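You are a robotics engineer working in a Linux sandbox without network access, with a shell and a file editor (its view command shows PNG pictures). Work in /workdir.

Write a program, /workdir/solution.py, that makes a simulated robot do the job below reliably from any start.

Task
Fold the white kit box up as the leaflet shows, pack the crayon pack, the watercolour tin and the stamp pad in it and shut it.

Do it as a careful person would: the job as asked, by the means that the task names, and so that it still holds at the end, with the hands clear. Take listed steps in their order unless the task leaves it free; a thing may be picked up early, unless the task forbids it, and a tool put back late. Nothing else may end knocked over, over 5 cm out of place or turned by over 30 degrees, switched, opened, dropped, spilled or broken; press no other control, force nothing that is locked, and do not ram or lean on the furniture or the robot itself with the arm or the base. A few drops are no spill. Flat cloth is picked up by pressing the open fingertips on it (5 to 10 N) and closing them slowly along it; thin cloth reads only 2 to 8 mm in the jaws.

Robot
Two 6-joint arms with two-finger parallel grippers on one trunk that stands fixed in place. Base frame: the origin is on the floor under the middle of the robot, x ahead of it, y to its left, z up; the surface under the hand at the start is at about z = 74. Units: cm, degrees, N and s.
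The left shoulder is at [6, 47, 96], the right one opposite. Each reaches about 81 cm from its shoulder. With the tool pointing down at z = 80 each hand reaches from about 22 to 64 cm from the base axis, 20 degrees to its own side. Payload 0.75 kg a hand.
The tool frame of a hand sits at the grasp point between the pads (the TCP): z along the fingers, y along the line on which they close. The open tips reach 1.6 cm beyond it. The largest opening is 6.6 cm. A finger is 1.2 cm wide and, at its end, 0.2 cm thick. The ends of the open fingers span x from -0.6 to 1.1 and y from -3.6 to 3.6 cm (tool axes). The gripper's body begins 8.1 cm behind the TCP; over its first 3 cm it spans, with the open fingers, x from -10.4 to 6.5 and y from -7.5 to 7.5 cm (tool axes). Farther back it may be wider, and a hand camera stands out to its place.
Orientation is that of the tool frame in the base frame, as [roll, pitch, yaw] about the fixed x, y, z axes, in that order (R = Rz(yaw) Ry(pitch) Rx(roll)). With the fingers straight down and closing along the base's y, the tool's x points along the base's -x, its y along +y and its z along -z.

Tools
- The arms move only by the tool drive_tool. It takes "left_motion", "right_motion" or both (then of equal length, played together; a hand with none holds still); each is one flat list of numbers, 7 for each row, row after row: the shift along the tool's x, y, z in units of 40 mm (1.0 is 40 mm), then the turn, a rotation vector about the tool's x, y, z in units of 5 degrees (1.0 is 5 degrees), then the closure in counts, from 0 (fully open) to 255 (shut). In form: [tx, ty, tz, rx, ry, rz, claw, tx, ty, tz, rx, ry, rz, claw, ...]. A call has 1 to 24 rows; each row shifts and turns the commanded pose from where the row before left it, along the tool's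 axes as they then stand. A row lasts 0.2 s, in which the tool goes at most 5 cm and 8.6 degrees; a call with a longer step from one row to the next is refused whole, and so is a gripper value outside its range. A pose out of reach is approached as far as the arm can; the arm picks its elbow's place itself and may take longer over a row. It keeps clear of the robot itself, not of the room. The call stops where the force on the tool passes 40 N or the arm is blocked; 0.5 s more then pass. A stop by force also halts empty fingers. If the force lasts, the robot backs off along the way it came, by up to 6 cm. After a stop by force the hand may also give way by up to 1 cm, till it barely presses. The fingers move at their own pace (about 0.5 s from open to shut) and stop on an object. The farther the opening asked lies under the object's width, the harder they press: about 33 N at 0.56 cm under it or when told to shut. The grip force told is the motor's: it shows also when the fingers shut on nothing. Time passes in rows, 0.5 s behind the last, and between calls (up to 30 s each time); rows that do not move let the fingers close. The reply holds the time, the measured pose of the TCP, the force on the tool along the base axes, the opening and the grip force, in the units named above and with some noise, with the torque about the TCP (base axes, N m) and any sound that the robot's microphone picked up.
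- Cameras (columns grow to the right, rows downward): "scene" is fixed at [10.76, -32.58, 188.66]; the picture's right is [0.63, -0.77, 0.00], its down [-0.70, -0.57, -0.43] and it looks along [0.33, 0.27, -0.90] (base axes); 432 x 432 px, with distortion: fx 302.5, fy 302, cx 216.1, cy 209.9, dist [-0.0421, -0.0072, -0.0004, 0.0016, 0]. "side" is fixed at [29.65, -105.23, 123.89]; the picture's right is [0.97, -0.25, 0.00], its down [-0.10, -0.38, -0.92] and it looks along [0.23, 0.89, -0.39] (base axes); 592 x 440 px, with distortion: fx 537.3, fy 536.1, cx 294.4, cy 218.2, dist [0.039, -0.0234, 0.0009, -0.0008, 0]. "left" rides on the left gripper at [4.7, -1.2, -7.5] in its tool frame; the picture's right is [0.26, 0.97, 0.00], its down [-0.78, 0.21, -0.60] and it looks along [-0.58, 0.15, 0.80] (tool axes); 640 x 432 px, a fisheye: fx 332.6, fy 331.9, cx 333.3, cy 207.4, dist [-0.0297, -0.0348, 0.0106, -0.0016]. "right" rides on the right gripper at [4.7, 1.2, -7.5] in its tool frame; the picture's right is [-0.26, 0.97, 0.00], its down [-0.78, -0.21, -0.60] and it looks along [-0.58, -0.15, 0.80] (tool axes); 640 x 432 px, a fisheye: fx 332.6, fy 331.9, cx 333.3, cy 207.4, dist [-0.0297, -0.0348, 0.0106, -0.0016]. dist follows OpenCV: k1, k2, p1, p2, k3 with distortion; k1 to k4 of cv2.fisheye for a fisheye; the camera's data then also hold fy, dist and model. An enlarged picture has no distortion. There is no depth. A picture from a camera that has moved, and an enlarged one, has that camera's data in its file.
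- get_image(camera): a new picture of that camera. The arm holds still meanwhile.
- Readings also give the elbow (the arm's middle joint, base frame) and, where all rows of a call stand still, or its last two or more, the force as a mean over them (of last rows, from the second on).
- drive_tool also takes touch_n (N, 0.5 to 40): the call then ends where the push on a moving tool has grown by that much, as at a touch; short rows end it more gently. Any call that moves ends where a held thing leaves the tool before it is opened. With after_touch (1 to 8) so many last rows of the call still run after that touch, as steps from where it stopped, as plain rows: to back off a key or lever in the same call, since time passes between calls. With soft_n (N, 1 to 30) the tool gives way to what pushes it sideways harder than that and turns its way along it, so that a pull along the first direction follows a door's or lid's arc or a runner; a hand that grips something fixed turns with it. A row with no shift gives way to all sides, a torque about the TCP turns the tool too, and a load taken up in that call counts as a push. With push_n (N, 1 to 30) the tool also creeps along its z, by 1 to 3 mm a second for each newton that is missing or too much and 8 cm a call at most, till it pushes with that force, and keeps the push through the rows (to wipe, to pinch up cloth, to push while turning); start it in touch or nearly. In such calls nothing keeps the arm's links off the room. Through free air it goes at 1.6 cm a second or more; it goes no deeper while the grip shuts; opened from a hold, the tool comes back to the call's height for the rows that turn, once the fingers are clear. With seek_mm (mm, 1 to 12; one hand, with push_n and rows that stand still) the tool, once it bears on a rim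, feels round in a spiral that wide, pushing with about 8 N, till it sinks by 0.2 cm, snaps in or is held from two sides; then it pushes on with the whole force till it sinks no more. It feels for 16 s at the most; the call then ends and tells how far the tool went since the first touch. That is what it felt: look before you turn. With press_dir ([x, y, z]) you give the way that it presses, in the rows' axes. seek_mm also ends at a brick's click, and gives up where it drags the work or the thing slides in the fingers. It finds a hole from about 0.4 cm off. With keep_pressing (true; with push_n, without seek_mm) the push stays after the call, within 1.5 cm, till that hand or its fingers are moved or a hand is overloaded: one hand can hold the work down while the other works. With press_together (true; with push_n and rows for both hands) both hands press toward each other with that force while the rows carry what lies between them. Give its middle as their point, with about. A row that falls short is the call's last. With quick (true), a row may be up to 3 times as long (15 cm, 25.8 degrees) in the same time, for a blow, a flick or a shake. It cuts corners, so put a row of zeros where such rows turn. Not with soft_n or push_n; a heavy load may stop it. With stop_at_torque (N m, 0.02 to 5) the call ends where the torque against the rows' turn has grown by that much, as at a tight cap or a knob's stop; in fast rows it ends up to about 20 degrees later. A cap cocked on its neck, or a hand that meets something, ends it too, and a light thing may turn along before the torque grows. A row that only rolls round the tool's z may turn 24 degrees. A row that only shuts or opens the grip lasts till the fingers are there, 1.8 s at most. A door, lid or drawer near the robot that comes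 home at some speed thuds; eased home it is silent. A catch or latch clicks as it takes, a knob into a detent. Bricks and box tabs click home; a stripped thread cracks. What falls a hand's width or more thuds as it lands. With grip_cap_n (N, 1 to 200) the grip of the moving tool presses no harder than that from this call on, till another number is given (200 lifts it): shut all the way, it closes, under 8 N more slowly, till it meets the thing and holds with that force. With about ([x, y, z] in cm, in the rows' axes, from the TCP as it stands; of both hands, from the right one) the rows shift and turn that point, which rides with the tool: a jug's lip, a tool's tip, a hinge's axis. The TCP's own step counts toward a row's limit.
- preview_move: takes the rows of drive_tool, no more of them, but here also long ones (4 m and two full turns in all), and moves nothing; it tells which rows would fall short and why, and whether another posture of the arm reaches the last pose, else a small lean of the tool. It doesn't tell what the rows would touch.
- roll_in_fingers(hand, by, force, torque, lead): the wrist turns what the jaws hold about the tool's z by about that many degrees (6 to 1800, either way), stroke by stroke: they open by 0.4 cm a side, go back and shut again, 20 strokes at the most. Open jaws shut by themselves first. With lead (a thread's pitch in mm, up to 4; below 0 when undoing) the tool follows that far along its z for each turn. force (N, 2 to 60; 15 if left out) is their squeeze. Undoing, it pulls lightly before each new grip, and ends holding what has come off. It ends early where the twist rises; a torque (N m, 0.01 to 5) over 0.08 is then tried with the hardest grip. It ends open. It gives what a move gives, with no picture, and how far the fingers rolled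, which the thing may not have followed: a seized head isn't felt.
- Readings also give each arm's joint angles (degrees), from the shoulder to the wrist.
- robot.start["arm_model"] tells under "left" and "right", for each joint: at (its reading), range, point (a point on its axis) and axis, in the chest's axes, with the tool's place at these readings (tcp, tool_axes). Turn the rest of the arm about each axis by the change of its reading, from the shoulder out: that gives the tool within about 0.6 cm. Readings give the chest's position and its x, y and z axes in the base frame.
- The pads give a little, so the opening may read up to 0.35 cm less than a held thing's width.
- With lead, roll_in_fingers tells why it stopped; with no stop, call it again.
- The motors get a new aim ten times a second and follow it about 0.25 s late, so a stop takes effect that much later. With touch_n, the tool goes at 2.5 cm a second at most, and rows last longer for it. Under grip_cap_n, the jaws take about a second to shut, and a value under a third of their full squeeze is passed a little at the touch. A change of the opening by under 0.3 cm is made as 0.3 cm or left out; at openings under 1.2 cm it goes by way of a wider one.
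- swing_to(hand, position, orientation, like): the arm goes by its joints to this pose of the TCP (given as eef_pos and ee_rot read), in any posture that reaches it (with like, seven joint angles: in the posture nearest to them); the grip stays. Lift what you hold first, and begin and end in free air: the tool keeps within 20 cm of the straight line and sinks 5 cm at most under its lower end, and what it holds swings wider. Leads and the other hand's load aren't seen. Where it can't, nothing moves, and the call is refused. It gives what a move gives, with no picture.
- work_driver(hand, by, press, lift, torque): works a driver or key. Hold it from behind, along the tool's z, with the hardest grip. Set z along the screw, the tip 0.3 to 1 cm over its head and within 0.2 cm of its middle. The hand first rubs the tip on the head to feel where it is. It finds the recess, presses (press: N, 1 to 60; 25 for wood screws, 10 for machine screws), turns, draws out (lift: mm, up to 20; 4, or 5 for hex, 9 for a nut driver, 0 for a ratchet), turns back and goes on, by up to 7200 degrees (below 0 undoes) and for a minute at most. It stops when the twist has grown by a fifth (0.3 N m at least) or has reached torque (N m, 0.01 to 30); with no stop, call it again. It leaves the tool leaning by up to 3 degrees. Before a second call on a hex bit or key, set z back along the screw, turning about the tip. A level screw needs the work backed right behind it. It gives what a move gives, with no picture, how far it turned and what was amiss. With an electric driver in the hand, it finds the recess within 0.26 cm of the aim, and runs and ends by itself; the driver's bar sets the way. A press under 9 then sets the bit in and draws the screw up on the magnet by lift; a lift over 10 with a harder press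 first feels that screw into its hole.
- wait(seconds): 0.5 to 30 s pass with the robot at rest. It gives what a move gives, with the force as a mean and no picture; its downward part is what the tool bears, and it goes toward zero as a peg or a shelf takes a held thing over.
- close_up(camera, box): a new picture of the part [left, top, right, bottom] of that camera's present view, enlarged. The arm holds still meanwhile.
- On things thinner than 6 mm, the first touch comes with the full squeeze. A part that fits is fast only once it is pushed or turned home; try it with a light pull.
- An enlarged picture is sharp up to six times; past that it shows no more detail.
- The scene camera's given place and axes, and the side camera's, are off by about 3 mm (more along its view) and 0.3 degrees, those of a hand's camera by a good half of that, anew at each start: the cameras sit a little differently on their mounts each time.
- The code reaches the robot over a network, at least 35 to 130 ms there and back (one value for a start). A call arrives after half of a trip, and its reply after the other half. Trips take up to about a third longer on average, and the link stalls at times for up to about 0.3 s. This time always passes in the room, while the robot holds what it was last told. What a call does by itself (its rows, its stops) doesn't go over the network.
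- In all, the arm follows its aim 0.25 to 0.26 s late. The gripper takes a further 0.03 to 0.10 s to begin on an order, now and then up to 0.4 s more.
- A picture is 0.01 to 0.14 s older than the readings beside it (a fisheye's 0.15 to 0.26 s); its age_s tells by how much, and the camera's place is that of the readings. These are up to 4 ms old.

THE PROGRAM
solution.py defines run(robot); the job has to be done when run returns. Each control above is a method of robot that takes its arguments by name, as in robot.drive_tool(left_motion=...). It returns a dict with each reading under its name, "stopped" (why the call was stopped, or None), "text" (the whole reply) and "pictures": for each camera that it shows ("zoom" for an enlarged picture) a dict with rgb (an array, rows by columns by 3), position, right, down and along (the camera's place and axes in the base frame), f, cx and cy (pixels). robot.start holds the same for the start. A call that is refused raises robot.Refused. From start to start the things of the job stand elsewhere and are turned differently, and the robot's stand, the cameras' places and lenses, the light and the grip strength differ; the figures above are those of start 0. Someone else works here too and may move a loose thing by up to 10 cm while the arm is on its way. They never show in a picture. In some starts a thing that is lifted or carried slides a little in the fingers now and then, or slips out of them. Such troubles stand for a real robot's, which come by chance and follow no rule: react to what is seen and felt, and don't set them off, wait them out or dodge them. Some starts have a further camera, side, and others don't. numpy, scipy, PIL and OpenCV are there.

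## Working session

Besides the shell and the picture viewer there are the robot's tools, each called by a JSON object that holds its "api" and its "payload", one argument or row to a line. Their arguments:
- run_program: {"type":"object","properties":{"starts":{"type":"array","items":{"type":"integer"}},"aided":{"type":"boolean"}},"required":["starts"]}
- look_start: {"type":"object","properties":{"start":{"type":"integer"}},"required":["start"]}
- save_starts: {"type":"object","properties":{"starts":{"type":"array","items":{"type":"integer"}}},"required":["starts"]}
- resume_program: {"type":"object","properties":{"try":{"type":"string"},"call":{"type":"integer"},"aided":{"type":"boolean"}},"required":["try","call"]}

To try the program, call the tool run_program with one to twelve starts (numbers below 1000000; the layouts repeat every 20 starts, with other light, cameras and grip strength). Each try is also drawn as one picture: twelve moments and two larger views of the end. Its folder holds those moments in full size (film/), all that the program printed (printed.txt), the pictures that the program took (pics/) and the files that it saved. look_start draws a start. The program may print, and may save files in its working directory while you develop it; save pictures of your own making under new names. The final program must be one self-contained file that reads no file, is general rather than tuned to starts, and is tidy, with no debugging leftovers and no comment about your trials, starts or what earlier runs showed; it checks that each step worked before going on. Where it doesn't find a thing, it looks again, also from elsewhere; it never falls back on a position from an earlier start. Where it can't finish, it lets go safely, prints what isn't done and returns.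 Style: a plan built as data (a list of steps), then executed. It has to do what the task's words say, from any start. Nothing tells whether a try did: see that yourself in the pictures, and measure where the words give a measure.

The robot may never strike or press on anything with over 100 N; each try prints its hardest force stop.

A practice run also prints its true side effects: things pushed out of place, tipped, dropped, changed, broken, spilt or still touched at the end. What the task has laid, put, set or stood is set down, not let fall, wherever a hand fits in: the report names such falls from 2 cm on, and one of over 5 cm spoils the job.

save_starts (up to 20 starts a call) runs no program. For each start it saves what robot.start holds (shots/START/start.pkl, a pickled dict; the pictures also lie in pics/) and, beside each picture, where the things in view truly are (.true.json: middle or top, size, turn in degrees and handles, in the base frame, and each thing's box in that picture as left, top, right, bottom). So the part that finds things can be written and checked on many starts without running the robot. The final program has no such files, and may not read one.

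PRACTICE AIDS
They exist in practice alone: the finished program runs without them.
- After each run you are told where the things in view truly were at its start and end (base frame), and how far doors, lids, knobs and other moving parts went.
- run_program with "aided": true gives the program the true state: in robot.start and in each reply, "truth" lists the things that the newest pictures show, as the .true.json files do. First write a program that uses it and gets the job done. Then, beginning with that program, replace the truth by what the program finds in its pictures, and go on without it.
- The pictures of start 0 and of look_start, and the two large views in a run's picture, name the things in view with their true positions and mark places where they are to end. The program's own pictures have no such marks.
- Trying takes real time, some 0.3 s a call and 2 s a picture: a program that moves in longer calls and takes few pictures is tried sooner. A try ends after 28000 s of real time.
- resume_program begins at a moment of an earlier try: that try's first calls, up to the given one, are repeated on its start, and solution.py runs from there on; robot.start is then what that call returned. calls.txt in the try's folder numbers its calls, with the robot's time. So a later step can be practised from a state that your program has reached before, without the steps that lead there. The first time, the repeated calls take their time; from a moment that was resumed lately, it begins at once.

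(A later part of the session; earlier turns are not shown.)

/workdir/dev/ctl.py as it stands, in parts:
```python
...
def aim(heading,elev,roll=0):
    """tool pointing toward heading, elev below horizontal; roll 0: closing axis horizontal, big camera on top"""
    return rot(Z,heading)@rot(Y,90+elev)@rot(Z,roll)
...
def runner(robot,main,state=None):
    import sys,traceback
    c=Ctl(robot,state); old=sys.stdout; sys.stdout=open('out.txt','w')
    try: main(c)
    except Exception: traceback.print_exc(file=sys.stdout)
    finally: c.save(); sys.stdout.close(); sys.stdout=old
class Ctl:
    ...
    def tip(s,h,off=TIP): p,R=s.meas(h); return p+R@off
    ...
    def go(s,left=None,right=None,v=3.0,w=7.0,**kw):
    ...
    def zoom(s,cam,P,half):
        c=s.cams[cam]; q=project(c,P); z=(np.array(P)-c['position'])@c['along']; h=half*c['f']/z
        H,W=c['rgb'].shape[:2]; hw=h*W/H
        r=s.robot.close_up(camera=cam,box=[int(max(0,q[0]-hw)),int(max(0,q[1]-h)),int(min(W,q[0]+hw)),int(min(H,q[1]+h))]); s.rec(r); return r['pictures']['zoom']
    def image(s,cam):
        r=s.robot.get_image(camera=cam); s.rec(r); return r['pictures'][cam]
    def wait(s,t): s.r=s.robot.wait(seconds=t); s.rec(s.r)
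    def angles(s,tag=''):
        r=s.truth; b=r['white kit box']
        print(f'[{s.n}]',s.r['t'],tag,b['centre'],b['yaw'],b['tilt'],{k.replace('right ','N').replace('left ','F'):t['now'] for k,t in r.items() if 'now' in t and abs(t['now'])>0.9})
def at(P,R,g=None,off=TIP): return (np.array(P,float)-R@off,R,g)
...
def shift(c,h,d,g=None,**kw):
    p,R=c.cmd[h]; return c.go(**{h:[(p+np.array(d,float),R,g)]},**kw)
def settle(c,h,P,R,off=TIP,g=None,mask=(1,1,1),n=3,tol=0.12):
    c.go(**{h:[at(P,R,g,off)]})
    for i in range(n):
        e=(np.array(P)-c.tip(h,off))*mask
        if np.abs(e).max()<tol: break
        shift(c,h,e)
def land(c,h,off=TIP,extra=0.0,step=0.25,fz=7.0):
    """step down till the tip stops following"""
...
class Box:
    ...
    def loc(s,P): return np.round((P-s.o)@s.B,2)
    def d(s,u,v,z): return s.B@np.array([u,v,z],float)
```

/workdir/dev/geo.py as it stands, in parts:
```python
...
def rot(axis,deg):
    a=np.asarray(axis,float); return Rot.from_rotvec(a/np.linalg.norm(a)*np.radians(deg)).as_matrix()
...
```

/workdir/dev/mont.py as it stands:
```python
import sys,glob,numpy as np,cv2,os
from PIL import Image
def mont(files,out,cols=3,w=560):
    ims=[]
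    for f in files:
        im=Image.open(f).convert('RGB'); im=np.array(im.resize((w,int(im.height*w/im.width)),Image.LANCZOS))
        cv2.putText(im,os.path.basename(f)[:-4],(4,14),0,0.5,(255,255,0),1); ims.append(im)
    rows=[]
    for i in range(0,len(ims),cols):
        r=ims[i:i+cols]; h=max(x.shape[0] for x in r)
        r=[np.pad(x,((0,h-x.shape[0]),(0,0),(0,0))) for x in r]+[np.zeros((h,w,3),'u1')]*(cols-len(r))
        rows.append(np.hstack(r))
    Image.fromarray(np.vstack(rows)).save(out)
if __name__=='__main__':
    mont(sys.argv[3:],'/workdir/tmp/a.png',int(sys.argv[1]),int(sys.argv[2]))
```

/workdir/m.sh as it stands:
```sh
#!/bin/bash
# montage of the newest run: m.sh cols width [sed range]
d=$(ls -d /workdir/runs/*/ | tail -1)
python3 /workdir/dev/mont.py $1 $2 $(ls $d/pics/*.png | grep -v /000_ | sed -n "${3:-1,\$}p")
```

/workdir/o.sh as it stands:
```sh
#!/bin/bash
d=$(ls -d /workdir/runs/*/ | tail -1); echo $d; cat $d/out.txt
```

```bash
cd /workdir; ./o.sh; ./m.sh 3 420 '1,9'
```

```text
/workdir/runs/015_start12/
  land left [1.7  1.45 1.12 0.81 0.68 0.67] [-5.5, 4.4, 7.7]
[8]  l tip [42.57  2.62 74.63] err [ 1.16 -0.74  2.88] F [-4.6, 4.8, 20.5] w 0.0 q [  42   46  100  117   28 -143]
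  TXT right hand out of reach, approached as far as the arm can: row 4 (row 4: the arm would meet the robot's body; short by 0.7 cm and 0.0 degrees)
9 [-15.51  -3.55   4.67] [0.7, 2.4, 2.7]
10 [-14.19  -4.09   4.29] [-3.1, -7.4, 1.8]
[11] 14.7  [37.9, -1.3, 74.1] 174.0 0 {}
12 [-13.66  -4.36   4.53] [-2.1, -4.6, -3.5]
[13] 16.3  [37.9, -1.3, 74.1] 174.0 0 {}
14 [-13.36  -4.65   4.86] [0.8, 0.0, -5.3]
[15] 17.5  [37.9, -1.3, 74.1] 174.0 0 {}
16 [-13.12  -4.55   5.83] [-1.5, -0.3, -5.2]
[17] 18.8  [37.9, -1.3, 74.1] 174.0 0 {}
18 [-12.67  -4.54   6.9 ] [-0.1, -0.1, -5.5]
[19] 20.0  [37.9, -1.3, 74.1] 174.0 0 {}
20 [-11.64  -4.48   7.92] [0.0, 0.5, -5.2]
[21] 21.4  [37.9, -1.3, 74.1] 174.0 0 {}
22 [-10.68  -4.48   8.31] [-0.3, -0.4, -3.7]
[23] 22.6  [37.9, -1.3, 74.1] 174.0 0 {}
[25] 23.7  [37.9, -1.3, 74.1] 174.0 0 {}
[27] 26.3  [37.9, -1.3, 74.1] 174.0 0 {}
[29] 36.9  [37.9, -1.3, 74.1] 174.0 0 {}
[31] 67.5  [37.9, -1.3, 74.1] 174.0 0 {}
```

View /workdir/tmp/a.png

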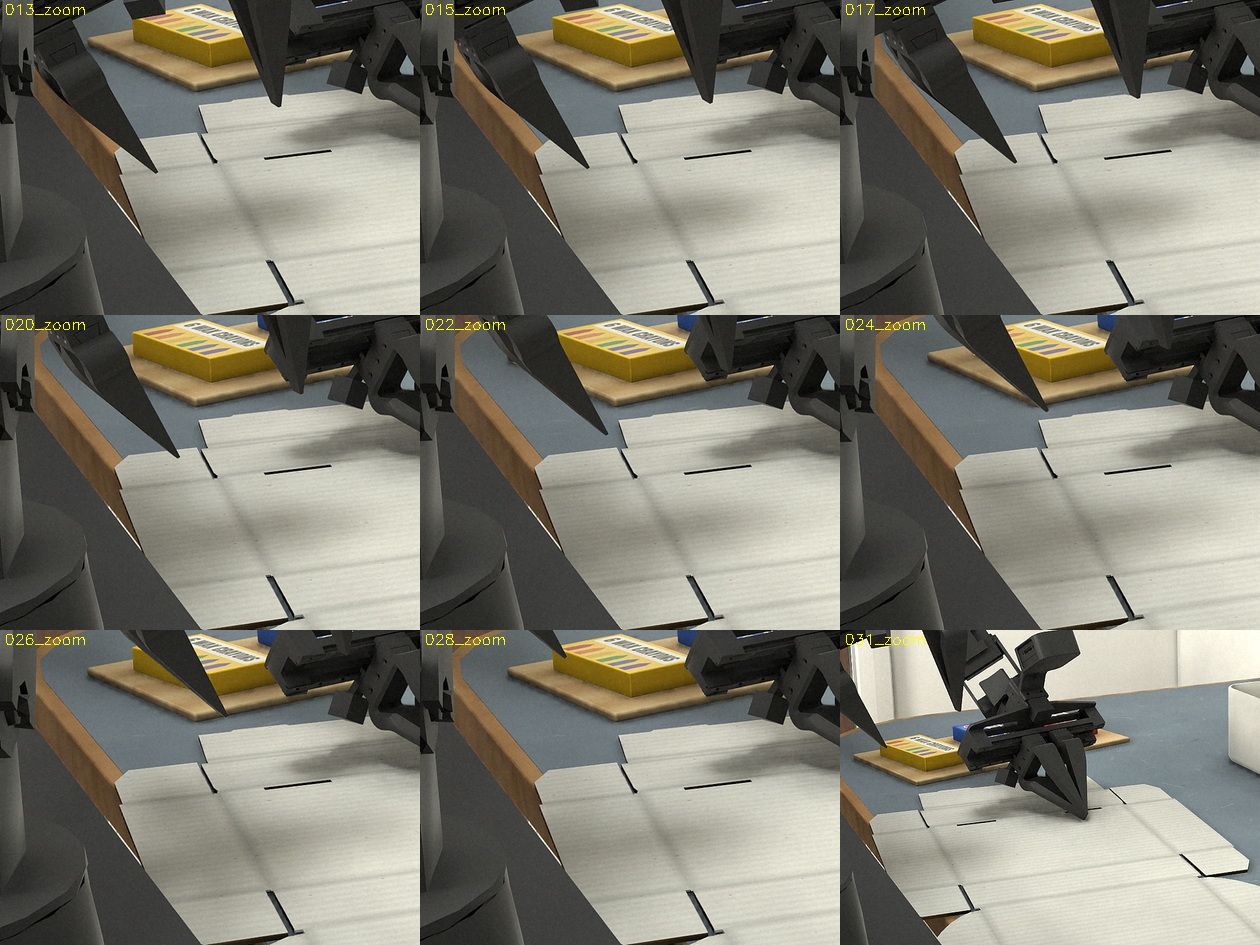

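```bash
cd /workdir && ls && cat dev/geo.py
```

```text
dev
m.sh
o.sh
pics
runs
shots
solution.py
start0
tmp
import numpy as np, cv2, json
from scipy.spatial.transform import Rotation as Rot
from scipy.spatial import ConvexHull
def rot(axis,deg):
    a=np.asarray(axis,float); return Rot.from_rotvec(a/np.linalg.norm(a)*np.radians(deg)).as_matrix()
X,Y,Z=np.eye(3)
def rpy(r): return Rot.from_euler('xyz',r,degrees=True).as_matrix()
SH={'left':np.array([6,47,96.]),'right':np.array([6,-47,96.])}
L1,OFF,L2,L3=30.594,11.31,30.0,20.0
def fk(h,q):
    s=1 if h=='right' else -1
    q1,q2,q4,q5,q6,q7=q
    R=rot(Z,s*q1); e=SH[h]+R@rot(Y,q2+OFF)@Z*L1
    R=R@rot(Y,q2+q4); w=e+R@Z*L2
    R=R@rot(Z,s*q5)@rot(Y,q6)@rot(Z,s*q7)
    return w+R@Z*L3,R,e,w
def ik(h,p,R,near=None):
    s=1 if h=='right' else -1
    w=p-R[:,2]*L3-SH[h]; hd=np.degrees(np.arctan2(w[1],w[0])); r=np.hypot(w[0],w[1]); d=np.linalg.norm(w)
    c=(d*d-L1*L1-L2*L2)/(2*L1*L2)
    if c>1: return None
    b=np.arccos(c); a=np.arctan2(r,w[2])-np.arctan2(L2*np.sin(b),L1+L2*np.cos(b))
    q2=np.degrees(a)-OFF; q4=np.degrees(b)+OFF
    M=(rot(Z,hd)@rot(Y,q2+q4)).T@R
    q6=np.degrees(np.arccos(np.clip(M[2,2],-1,1))); q5=np.degrees(np.arctan2(M[1,2],M[0,2])); q7=np.degrees(np.arctan2(M[2,1],-M[2,0]))
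    wrap=lambda a:(a+180)%360-180
    sols=[np.array([s*hd,q2,q4,s*q5,q6,s*q7]),np.array([s*hd,q2,q4,wrap(s*q5+180),-q6,wrap(s*q7+180)])]
    if near is None: return sols[0]
    return min(sols,key=lambda q:np.abs(q-near).sum())
def box_pts(x,y,z): return np.array([[a,b,c] for a in x for b in y for c in z],float)
FING=np.array([[-0.2,0,1.6],[0.85,0,1.6],[-0.2,0.2,1.6],[0.85,0.2,1.6],
  [-2.6,0,-3.2],[-2.6,1.9,-3.2],[1.9,0,-3.2],[1.9,1.9,-3.2],
  [3.1,0.4,-5.0],[3.1,2.7,-5.0],[-3.7,0,-6.5],[-3.7,2.7,-6.5],[3.1,0.4,-6.5],[3.1,2.7,-6.5],
  [-3.7,0,-8.2],[-3.7,2.7,-8.2],[1.5,0,-8.2],[1.5,2.7,-8.2]])
def hand_parts(w,h='right'):
    a=FING+[0,w/2,0]; b=a*[1,-1,1]
    s=1 if h=='right' else -1
    return [a,b,box_pts([-3.2,1.6],[-7.5,7.5],[-7.2,-10.6]),box_pts([-2.4,2.4],[-2.2,2.2],[-10.6,-22]),
       box_pts([-11.2,-6.3],[-2.2,2.2],[-9.8,-14]),box_pts([3.9,6.4],[s*1.2-1.1,s*1.2+1.1],[-7.2,-9.6])]
def project(c,P):
    d=np.array(P,float)-np.array(c['position'])
    x=d@np.array(c['right']);y=d@np.array(c['down']);z=d@np.array(c['along'])
    k=c.get('dist'); f=c['f']; fy=c.get('fy',f)
    if k is None: a,b=x/z,y/z
    elif c['model']=='fisheye':
        r=np.hypot(x,y)+1e-9; t=np.arctan2(r,z); td=t*(1+k[0]*t**2+k[1]*t**4+k[2]*t**6+k[3]*t**8); a,b=x/r*td,y/r*td
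    else:
        x,y=x/z,y/z; r2=x*x+y*y; g=1+k[0]*r2+k[1]*r2**2+k[4]*r2**3
        a=x*g+2*k[2]*x*y+k[3]*(r2+2*x*x); b=y*g+k[2]*(r2+2*y*y)+2*k[3]*x*y
    return np.stack([a*f+c['cx'],b*fy+c['cy']],-1)
def load(p):
    from PIL import Image
    p=p[:-4] if p.endswith('.png') else p
    c=json.load(open(p+'.json')); c['rgb']=np.array(Image.open(p+'.png').convert('RGB'))
    for k in ['position','right','down','along']: c[k]=np.array(c[k])
    return c
_H={}
def hull(pts):
    H=ConvexHull(pts); E=set()
    for s in H.simplices:
        for i in range(3): E.add(tuple(sorted((s[i],s[(i+1)%3]))))
    S=[pts[a]+(pts[b]-pts[a])*t for a,b in E for t in np.linspace(0,1,max(2,int(np.linalg.norm(pts[a]-pts[b])/0.7)+1))]
    return np.unique(np.round(H.equations,5),axis=0),np.unique(np.round(S,2),axis=0)
def hand_hulls(w,h):
    k=(round(w,1),h)
    if k not in _H: _H[k]=[hull(p) for p in hand_parts(k[0],h)]
    return _H[k]
PARTS=['f+','f-','body','wrist','d405','cam']
def pts_to_hand(P,h,p,R,w):
    L=(P-p)@R; return [float((L@E[:,:3].T+E[:,3]).max(1).min()) for E,S in hand_hulls(w,h)]
def hand_pts(h,p,R,w): return np.vstack([S for E,S in hand_hulls(w,h)])@R.T+p
def clearance(L,Rr):
    a=pts_to_hand(hand_pts('right',*Rr),'left',*L); b=pts_to_hand(hand_pts('left',*L),'right',*Rr)
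    return round(min(min(a),min(b)),1),PARTS[int(np.argmin(a))],PARTS[int(np.argmin(b))]
def width(g): return 6.6*(1-g/255)
```

```bash
cd /workdir && cat dev/ctl.py && cat solution.py && cat o.sh m.sh
```

```text
import numpy as np, pickle, re, os
from geo import *
TIP=np.array([0.3,0,1.6])
def unit(a): a=np.asarray(a,float); return a/np.linalg.norm(a)
def frame(z,y):
    z=unit(z); y=np.asarray(y,float); y=unit(y-z*(y@z)); return np.column_stack([np.cross(y,z),y,z])
def aim(heading,elev,roll=0):
    """tool pointing toward heading, elev below horizontal; roll 0: closing axis horizontal, big camera on top"""
    return rot(Z,heading)@rot(Y,90+elev)@rot(Z,roll)
LO=np.array([-175,-104,2,-175,-105,-175]); HI=np.array([175,70,178,175,126,175])
def runner(robot,main,state=None):
    import sys,traceback
    c=Ctl(robot,state); old=sys.stdout; sys.stdout=open('out.txt','w')
    try: main(c)
    except Exception: traceback.print_exc(file=sys.stdout)
    finally: c.save(); sys.stdout.close(); sys.stdout=old
class Ctl:
    def __init__(s,robot,state=None):
        s.robot=robot; s.r=robot.start; s.log=[]; s.n=0
        s.cams={k:v for k,v in robot.start.get('pictures',{}).items() if k in('scene','side')}
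        s.cmd={h:s.meas(h) for h in('left','right')}; s.g={'left':0,'right':0}; s.truth={}
        if state:
            d=pickle.load(open(state[0]+'/log.pkl','rb')); e=[x for x in d['log'] if x['n']<=state[1]][-1]
            s.cmd=e['cmd']; s.g=e['g']; s.cams=d['cams']; s.n=state[1]; s.truth=e['truth']; s.log=[x for x in d['log'] if x['n']<=state[1]]
        s.see(robot.start)
    def see(s,r):
        for t in r.get('truth',[]) or []: s.truth[t['name'].replace('white kit box ','')]=t
    def save(s): pickle.dump({'log':s.log,'cams':s.cams},open('log.pkl','wb'))
    def rec(s,r):
        s.n+=1; s.see(r)
        s.log.append({'n':s.n,'cmd':dict(s.cmd),'g':dict(s.g),'truth':dict(s.truth),'r':{k:v for k,v in r.items() if k not in('pictures','truth')}})
    def meas(s,h): return np.array(s.r[h+'_eef_pos']),rpy(s.r[h+'_ee_rot'])
    def q(s,h): return np.array(s.r[h+'_joint angles'])[[0,1,3,4,5,6]]
    def tip(s,h,off=TIP): p,R=s.meas(h); return p+R@off
    def rows(s,h,way,v,w):
        p,R=s.cmd[h]; g=s.g[h]; out=[]
        for k in way:
            p1,R1=np.array(k[0],float),k[1]; g1=k[2] if len(k)>2 and k[2] is not None else g
            rv=Rot.from_matrix(R.T@R1).as_rotvec()
            n=max(1,int(np.ceil(max(np.linalg.norm(p1-p)/v,np.degrees(np.linalg.norm(rv))/w)-1e-6)))
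            for i in range(1,n+1): out.append((p+(p1-p)*i/n,R@Rot.from_rotvec(rv*i/n).as_matrix(),g1))
            p,R,g=p1,R1,g1
        return out
    def go(s,left=None,right=None,v=3.0,w=7.0,**kw):
        P={h:s.rows(h,x,v,w) for h,x in(('left',left),('right',right)) if x}
        n=max(len(x) for x in P.values())
        for h in P: P[h]+=[P[h][-1]]*(n-len(P[h]))
        for h in P:
            q=s.q(h)
            for p1,R1,g in P[h]:
                q1=ik(h,p1,R1,q)
                if q1 is None or (q1<LO).any() or (q1>HI).any() or np.abs(q1-q).max()>45: raise RuntimeError(f'path {h} {np.round(p1,1)} {np.round(q)} -> {q1}')
                q=q1
        st=lambda h,i:(P[h][i][0],P[h][i][1],width(P[h][i][2])) if h in P else (*s.cmd[h],width(s.g[h]))
        cl=min(clearance(st('left',i),st('right',i)) for i in sorted(set(list(range(0,n,2))+[n-1])))
        if cl[0]<1.2: print('  CLOSE',s.n+1,cl)
        for i in range(0,n,24):
            a={}; prev={}
            for h in P:
                p,R=s.cmd[h]; prev[h]=[(p,R,s.g[h])]+P[h][i:i+24]; rows=[]
                for p1,R1,g in P[h][i:i+24]:
                    rows+=list(R.T@(p1-p)/4)+list(Rot.from_matrix(R.T@R1).as_rotvec(degrees=True)/5)+[g]; p,R=p1,R1
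                a[h+'_motion']=[float(x) for x in rows]
            r=s.robot.drive_tool(**a,**kw); s.r=r
            for h in P: s.cmd[h]=prev[h][-1][:2]; s.g[h]=prev[h][-1][2]
            if r['stopped']:
                print('  STOP',r['stopped'][:230])
                m=re.search(r'row (\d+)',r['stopped'])
                for h in P:
                    k=min(int(m.group(1)),len(prev[h])-1) if m else len(prev[h])-1
                    a0,a1=prev[h][k-1],prev[h][k]; d=a1[0]-a0[0]; pm=s.meas(h)[0]
                    s.cmd[h]=(a0[0]+d*((pm-a0[0])@d)/(d@d) if d@d>1e-8 else a1[0],a1[1])
            extra=[l for l in r['text'].split('\n') if not re.match(r'(t:|left_|right_|chest|left joints|right joints|stopped)',l)]
            if extra: print('  TXT',' | '.join(extra)[:300])
            s.rec(r)
            if r['stopped']: return False
        return True
    def show(s,h,tag=''):
        p,R=s.meas(h); pc,Rc=s.cmd[h]
        print(f"[{s.n}] {tag} {h[0]} tip {np.round(s.tip(h),2)} err {np.round(p+R@TIP-pc-Rc@TIP,2)} F {s.r[h+'_force']} w {s.r[h+'_width']} q {np.round(s.q(h)).astype(int)}")
    def zoom(s,cam,P,half):
        c=s.cams[cam]; q=project(c,P); z=(np.array(P)-c['position'])@c['along']; h=half*c['f']/z
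        H,W=c['rgb'].shape[:2]; hw=h*W/H
        r=s.robot.close_up(camera=cam,box=[int(max(0,q[0]-hw)),int(max(0,q[1]-h)),int(min(W,q[0]+hw)),int(min(H,q[1]+h))]); s.rec(r); return r['pictures']['zoom']
    def image(s,cam):
        r=s.robot.get_image(camera=cam); s.rec(r); return r['pictures'][cam]
    def wait(s,t): s.r=s.robot.wait(seconds=t); s.rec(s.r)
    def angles(s,tag=''):
        r=s.truth; b=r['white kit box']
        print(f'[{s.n}]',s.r['t'],tag,b['centre'],b['yaw'],b['tilt'],{k.replace('right ','N').replace('left ','F'):t['now'] for k,t in r.items() if 'now' in t and abs(t['now'])>0.9})
def at(P,R,g=None,off=TIP): return (np.array(P,float)-R@off,R,g)
np.set_printoptions(suppress=True,linewidth=200)
def shift(c,h,d,g=None,**kw):
    p,R=c.cmd[h]; return c.go(**{h:[(p+np.array(d,float),R,g)]},**kw)
def settle(c,h,P,R,off=TIP,g=None,mask=(1,1,1),n=3,tol=0.12):
    c.go(**{h:[at(P,R,g,off)]})
    for i in range(n):
        e=(np.array(P)-c.tip(h,off))*mask
        if np.abs(e).max()<tol: break
        shift(c,h,e)
def land(c,h,off=TIP,extra=0.0,step=0.25,fz=7.0):
    """step down till the tip stops following"""
    zs=[c.tip(h,off)[2]]
    for i in range(24):
        shift(c,h,[0,0,-step]); zs.append(c.tip(h,off)[2])
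        if zs[-2]-zs[-1]<0.35*step and c.r[h+'_force'][2]>fz: break
    print('  land',h,np.round(np.array(zs)-74,2),c.r[h+'_force'])
    if extra: shift(c,h,[0,0,-extra])
    return zs[-1]
def preview(c,h,way):
    p,R=c.cmd[h]; rows=[]
    for p1,R1,g in c.rows(h,way,30,60):
        rows+=list(R.T@(p1-p)/4)+list(Rot.from_matrix(R.T@R1).as_rotvec(degrees=True)/5)+[g]; p,R=p1,R1
    r=c.robot.preview_move(**{h+'_motion':[float(x) for x in rows]}); c.rec(r); return r['text']
class Box:
    def __init__(s,c):
        b=c.truth['white kit box']; s.th=(b['yaw']+360)%360-180; s.B=rot(Z,s.th); s.o=np.array(b['centre'][:2]+[74.0])
    def __call__(s,u,v,z): return s.o+s.B@np.array([u,v,z],float)
    def loc(s,P): return np.round((P-s.o)@s.B,2)
    def d(s,u,v,z): return s.B@np.array([u,v,z],float)
import sys; sys.path.insert(0,'/workdir/dev')
from ctl import *
def run(robot): runner(robot,main)
def main(c):
    W=Box(c); th=W.th
    RR=aim(th+12,72,-90)
    off=np.array([0.3,3.3*np.sign(-RR[2,1]),1.6])
    c.go(right=[at(W(-16,-4,14),RR,0,off)])
    RL=aim(-75,40)
    c.go(left=[at(W(3,5,10),RL,255),at(W(3,5,1.5),RL,255)])
    land(c,'left',extra=2.5); c.show('left')
    def sh(): print(c.n,W.loc(c.tip('right',off)),c.r['right_force'])
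    c.go(right=[at(W(-15.5,-4,-2.5),RR,0,off)]); sh()
    for u,z in ((-14,-2.5),(-13.3,-1),(-13,0),(-12.8,1),(-12.3,2),(-11.3,3),(-10.3,3.3)):
        c.go(right=[at(W(u,-4,z),RR,0,off)],v=0.4); sh()
        c.zoom('side',W(-11,0,3),8); c.angles()
    shift(c,'right',W.d(-4,0,3));  c.zoom('side',W(-11,0,3),8); c.angles()
    for t in(2,10,30): c.wait(t); c.zoom('side',W(0,0,5),14); c.angles()
#!/bin/bash
d=$(ls -d /workdir/runs/*/ | tail -1); echo $d; cat $d/out.txt
#!/bin/bash
# montage of the newest run: m.sh cols width [sed range]
d=$(ls -d /workdir/runs/*/ | tail -1)
python3 /workdir/dev/mont.py $1 $2 $(ls $d/pics/*.png | grep -v /000_ | sed -n "${3:-1,\$}p")
```

View /workdir/start0/pics/000_scene.png

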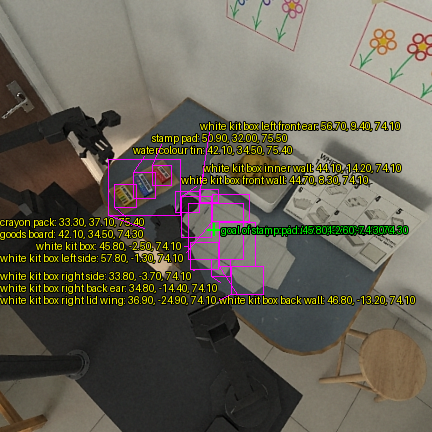

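View /workdir/start0/pics/000_side.png

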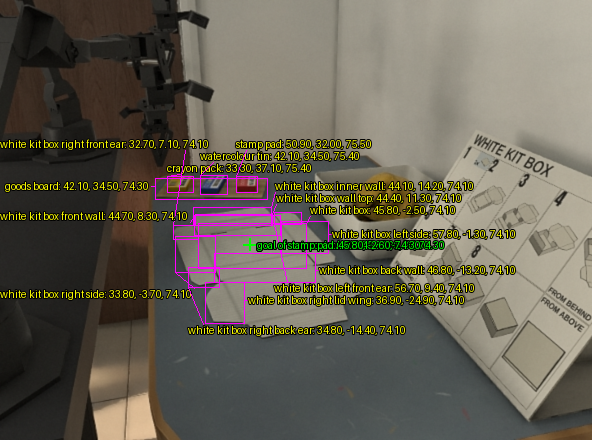

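```bash
cd /workdir && cat > solution.py <<'EOF'
import sys; sys.path.insert(0,'/workdir/dev')
from ctl import *
def run(robot): runner(robot,main)
def main(c):
    W=Box(c); th=W.th
    R=rot(W.d(0,1,0),-2.5)@aim(th+90,75,0)
    A=np.array([0.8,-3.3,1.6]); B=np.array([0.8,3.3,1.6])
    def sh(t=''):
        w=c.r['right_width']/2
        print(c.n,t,'A',W.loc(c.tip('right',[0.8,-w,1.6])),'B',W.loc(c.tip('right',[0.8,w,1.6])),c.r['right_force'],c.r['right_moment'],c.r['right_width'],c.r['right_finger_force'])
    c.go(right=[at(W(-9.2,0,8),R,0,A),at(W(-9.2,0,1.5),R,0,A)]); sh()
    settle(c,'right',W(-9.2,0,1.2),R,A,mask=(1,1,0)); sh()
    land(c,'right',A,extra=0.7); sh('landed')
    c.image('right'); c.zoom('side',W(-12,0,2),6); c.angles()
    p,R=c.cmd['right']
    c.go(right=[(p,R,90)]*8,grip_cap_n=6); sh('closed')
    c.image('right'); c.zoom('side',W(-12,0,2),6); c.angles()
    piv=p+R@np.array([0.8,-2.7,1.6])
    for a in (5,10,15,20,30,40):
        Q=rot(W.d(0,1,0),a)
        c.go(right=[(piv+Q@(p-piv),Q@R,90)],w=1.5); sh(a)
        c.zoom('side',W(-12,0,2),6); c.angles()
    c.image('right')
    p,R=c.cmd['right']
    c.go(right=[(p,R,0)]*4); sh('open')
    c.zoom('side',W(-12,0,2),6); c.angles()
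    shift(c,'right',[0,0,8]); c.zoom('side',W(-12,0,2),6); c.angles()
    c.wait(10); c.zoom('side',W(-12,0,2),6); c.angles()
EOF
```

```text
(no output)
```

{"api": "run_program", "payload": {
  "starts": [0],
  "aided": true
}}

```text
start 0: the program ran to its end; ended at 44 s after 37 calls; force stops 0; side effects: none; picture: runs/016_start0/film.png
truly, at the start (base frame, cm): white kit box middle [45.8, -2.5, 74.1], turned -174.0 degrees; crayon pack middle [33.3, 37.1, 75.4], turned -103.0 degrees; white kit box inside top [45.8, -2.6, 74.3], turned -174.0 degrees; watercolour tin middle [42.1, 34.5, 75.4], turned -108.0 degrees; stamp pad middle [50.9, 32.0, 75.5], turned -102.0 degrees; white kit box right side middle [33.8, -3.7, 74.1], turned to 0.0 degrees (shut 90.0, open 0.0); white kit box right front ear middle [32.7, 7.1, 74.1], turned to -0.0 degrees (shut 90.0, open 0.0); white kit box right back ear middle [34.8, -14.4, 74.1], turned to 0.0 degrees (shut 90.0, open 0.0); white kit box front wall middle [44.7, 8.3, 74.1], turned to -0.0 degrees (shut 90.0, open 0.0); white kit box wall top middle [44.4, 11.3, 74.1], turned to -0.0 degrees (shut 90.0, open 0.0); white kit box inner wall middle [44.1, 14.2, 74.1], turned to -0.0 degrees (shut 90.0, open 0.0); white kit box back wall middle [46.8, -13.2, 74.1], turned to -0.0 degrees (shut 90.0, open 0.0); goods board middle [42.1, 34.5, 74.3], turned -106.0 degrees; white kit box right lid wing middle [36.9, -24.9, 74.1], turned to 0.0 degrees (shut 90.0, open 0.0); white kit box left side middle [57.8, -1.3, 74.1], turned to 0.0 degrees (shut 90.0, open 0.0); white kit box left front ear middle [56.7, 9.4, 74.1], turned to -0.0 degrees (shut 90.0, open 0.0)
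truly, at the end (base frame, cm): white kit box middle [46.0, -2.3, 74.2], turned -174.0 degrees; crayon pack middle [33.3, 37.1, 75.4], turned -103.0 degrees; white kit box inside top [46.0, -2.4, 74.3], turned -174.0 degrees; watercolour tin middle [42.1, 34.5, 75.4], turned -108.0 degrees; stamp pad middle [50.9, 32.0, 75.5], turned -102.0 degrees; white kit box right side middle [34.0, -3.5, 74.2], turned to 0.0 degrees (shut 90.0, open 0.0); white kit box right front ear middle [32.9, 7.2, 74.2], turned to 0.1 degrees (shut 90.0, open 0.0); white kit box right back ear middle [35.1, -14.2, 74.2], turned to 0.0 degrees (shut 90.0, open 0.0); white kit box front wall middle [44.9, 8.5, 74.2], turned to 0.0 degrees (shut 90.0, open 0.0); white kit box back wall middle [47.1, -13.0, 74.2], turned to -0.0 degrees (shut 90.0, open 0.0); white kit box wall top middle [44.6, 11.5, 74.2], turned to -0.0 degrees (shut 90.0, open 0.0); white kit box inner wall middle [44.3, 14.4, 74.2], turned to -0.0 degrees (shut 90.0, open 0.0); white kit box right lid wing middle [37.3, -24.8, 74.2], turned to 0.0 degrees (shut 90.0, open 0.0); white kit box left side middle [58.0, -1.0, 74.2], turned to -0.0 degrees (shut 90.0, open 0.0); white kit box lid middle [48.2, -23.3, 74.1], turned to 0.0 degrees (shut 90.0, open 0.0); white kit box left front ear middle [56.9, 9.7, 74.2], turned to 0.0 degrees (shut 90.0, open 0.0)
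truly, parts that move: white kit box right side turns from 90 (shut) to 0 (open) degrees: 0 at the start, 0 to 0.1 on the way, 0 at the end; white kit box right front ear turns from 90 (shut) to 0 (open) degrees: -0 at the start, -0 to 0.1 on the way, 0.1 at the end; white kit box right back ear turns from 90 (shut) to 0 (open) degrees: 0 at the start, 0 to 0 on the way, 0 at the end; white kit box front wall turns from 90 (shut) to 0 (open) degrees: -0 at the start, -0 to -0 on the way, 0 at the end; white kit box wall top turns from 90 (shut) to 0 (open) degrees: -0 at the start, -0 to -0 on the way, -0 at the end; white kit box inner wall turns from 90 (shut) to 0 (open) degrees: -0 at the start, -0 to -0 on the way, -0 at the end; white kit box back wall turns from 90 (shut) to 0 (open) degrees: -0 at the start, -0 to -0 on the way, -0 at the end; white kit box right lid wing turns from 90 (shut) to 0 (open) degrees: 0 at the start, 0 to 0 on the way, 0 at the end
```

```bash
cd /workdir && ./o.sh && ./m.sh 4 400
```

```text
/workdir/runs/016_start0/
1  A [-8.99  0.45  2.63] B [-15.58   0.46   2.28] [1.1, 1.7, 1.7] [-0.16, 0.08, 0.05] 6.6 0.0
5  A [-9.11  0.03  1.85] B [-15.7    0.05   1.52] [-4.6, -6.4, 2.3] [0.14, -0.1, -0.03] 6.6 0.0
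  land right [1.85 1.66 1.3  1.14 0.92 0.67 0.45 0.45] [-5.3, -7.6, 7.9]
13 landed A [-9.11  0.04  0.44] B [-15.7   -0.01   0.13] [-8.4, -16.7, 20.2] [-0.6, 0.83, 0.37] 6.6 0.0
[15] 13.4  [45.8, -2.5, 74.1] -174.0 0 {}
16 closed A [-9.3   0.17  0.41] B [-15.63   0.1    0.12] [-9.7, -16.1, 22.0] [-0.56, 0.86, 0.41] 6.34 5.1
[18] 20.6  [45.8, -2.5, 74.1] -174.0 0 {}
19 5 A [-9.31  0.46  0.28] B [-14.53   0.46   0.38] [-6.0, -8.3, 10.8] [0.06, -0.38, -0.07] 5.22 5.0
[20] 22.2  [45.8, -2.3, 74.1] -175.0 0 {}
21 10 A [-9.65  0.47  0.34] B [-13.86   0.43   0.78] [-3.7, -6.6, 8.8] [0.09, -0.34, 0.01] 4.24 0.6
[22] 23.7  [45.6, -2.3, 74.1] -174.0 0 {}
23 15 A [-9.67  0.48  0.4 ] B [-13.83   0.45   1.22] [-4.9, -6.5, 7.8] [0.09, -0.37, 0.0] 4.24 0.8
[24] 25.1  [45.6, -2.3, 74.1] -174.0 0 {}
25 20 A [-9.75  0.42  0.42] B [-13.79   0.36   1.6 ] [-5.3, -6.6, 7.9] [0.05, -0.36, 0.02] 4.21 0.1
[26] 26.6  [45.6, -2.3, 74.1] -174.0 0 {}
27 30 A [-9.75  0.45  0.5 ] B [-13.52   0.38   2.38] [-6.3, -5.9, 7.6] [0.09, -0.33, -0.02] 4.21 0.1
[28] 28.7  [45.6, -2.3, 74.1] -174.0 0 {}
29 40 A [-9.73  0.45  0.59] B [-13.1    0.39   3.07] [-8.7, -8.2, 9.0] [0.03, -0.32, -0.06] 4.19 0.1
[30] 30.7  [45.6, -2.3, 74.1] -174.0 0 {}
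32 open A [-9.18  0.7   0.56] B [-14.27   0.6    4.41] [-4.6, -4.0, 15.6] [-0.2, -0.16, -0.08] 6.38 0.0
[33] 32.5  [46.1, -2.1, 74.2] -175.0 0 {}
[35] 33.8  [46.0, -2.3, 74.2] -174.0 0 {}
[37] 44.4  [46.0, -2.3, 74.2] -174.0 0 {}
```

View /workdir/tmp/a.png

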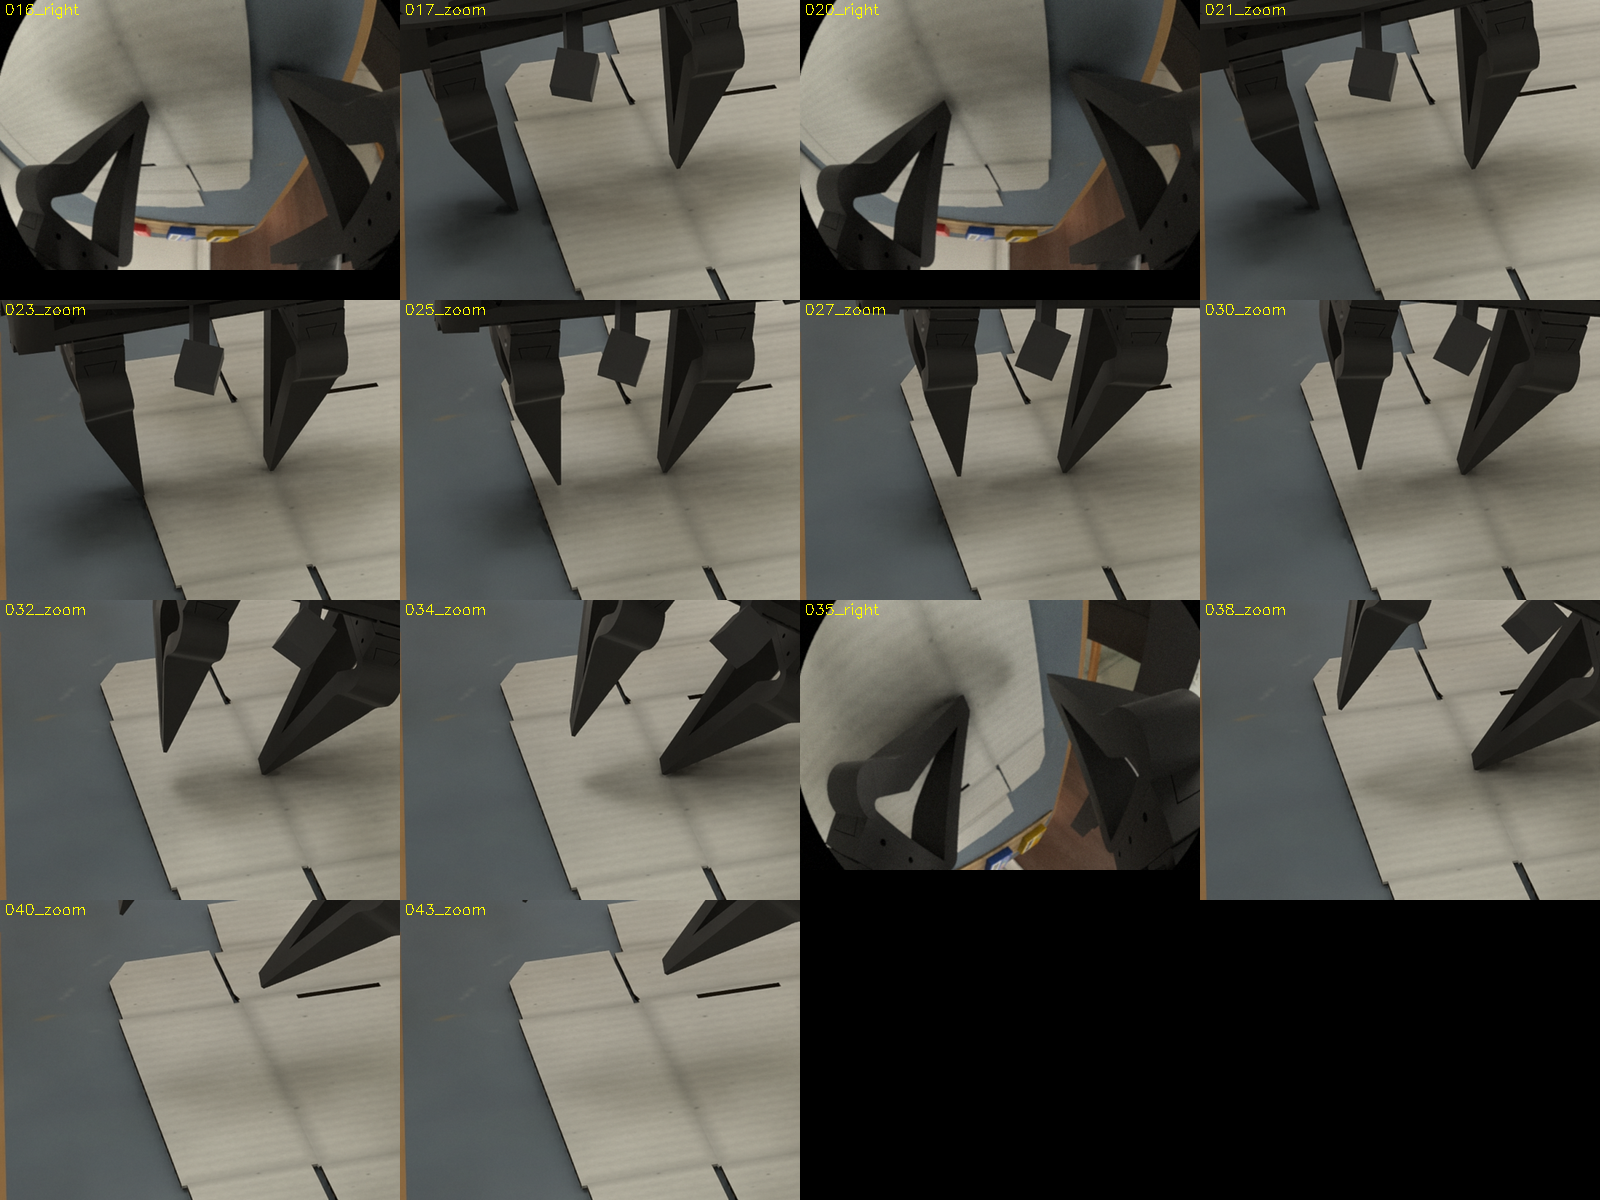

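```bash
cd /workdir && cat > solution.py <<'EOF'
import sys; sys.path.insert(0,'/workdir/dev')
from ctl import *
def run(robot): runner(robot,main)
def main(c):
    W=Box(c); th=W.th
    R=rot(W.d(0,1,0),-2.5)@aim(th+90,80,0)
    A=np.array([0.8,-3.1,1.6]); g=15
    def sh(t=''):
        w=c.r['right_width']/2
        print(c.n,t,'A',W.loc(c.tip('right',[0.8,-w,1.6])),'B',W.loc(c.tip('right',[0.8,w,1.6])),c.r['right_force'],c.r['right_moment'],c.r['right_width'],c.r['right_finger_force'])
    c.go(right=[at(W(-8.9,0,8),R,g,A),at(W(-8.9,0,1.5),R,g,A)]); sh()
    settle(c,'right',W(-8.9,0,1.2),R,A,g=g,mask=(1,1,0)); sh()
    land(c,'right',A,extra=0.3); sh('landed')
    c.image('right'); c.zoom('side',W(-12,0,2),6); c.angles()
    p,R=c.cmd['right']
    c.go(right=[(p,R,90)]*8,grip_cap_n=10); sh('closed')
    c.image('right'); c.zoom('side',W(-12,0,2),6); c.angles()
    piv=p+R@np.array([0.8,-2.7,1.6])
    for a in (2,4,6,10,15,20,30,40):
        Q=rot(W.d(0,1,0),a)
        c.go(right=[(piv+Q@(p-piv)-Z*min(a,5)*0.1,Q@R,90)],w=1.0); sh(a)
        c.zoom('side',W(-12,0,2),6); c.angles()
    c.image('right')
    p,R=c.cmd['right']
    c.go(right=[(p,R,0)]*4); sh('open')
    c.zoom('side',W(-12,0,2),6); c.angles()
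    shift(c,'right',[0,0,8]); c.zoom('side',W(-12,0,2),6); c.angles()
    c.wait(10); c.zoom('side',W(-12,0,2),6); c.angles()
EOF
```

```text
(no output)
```

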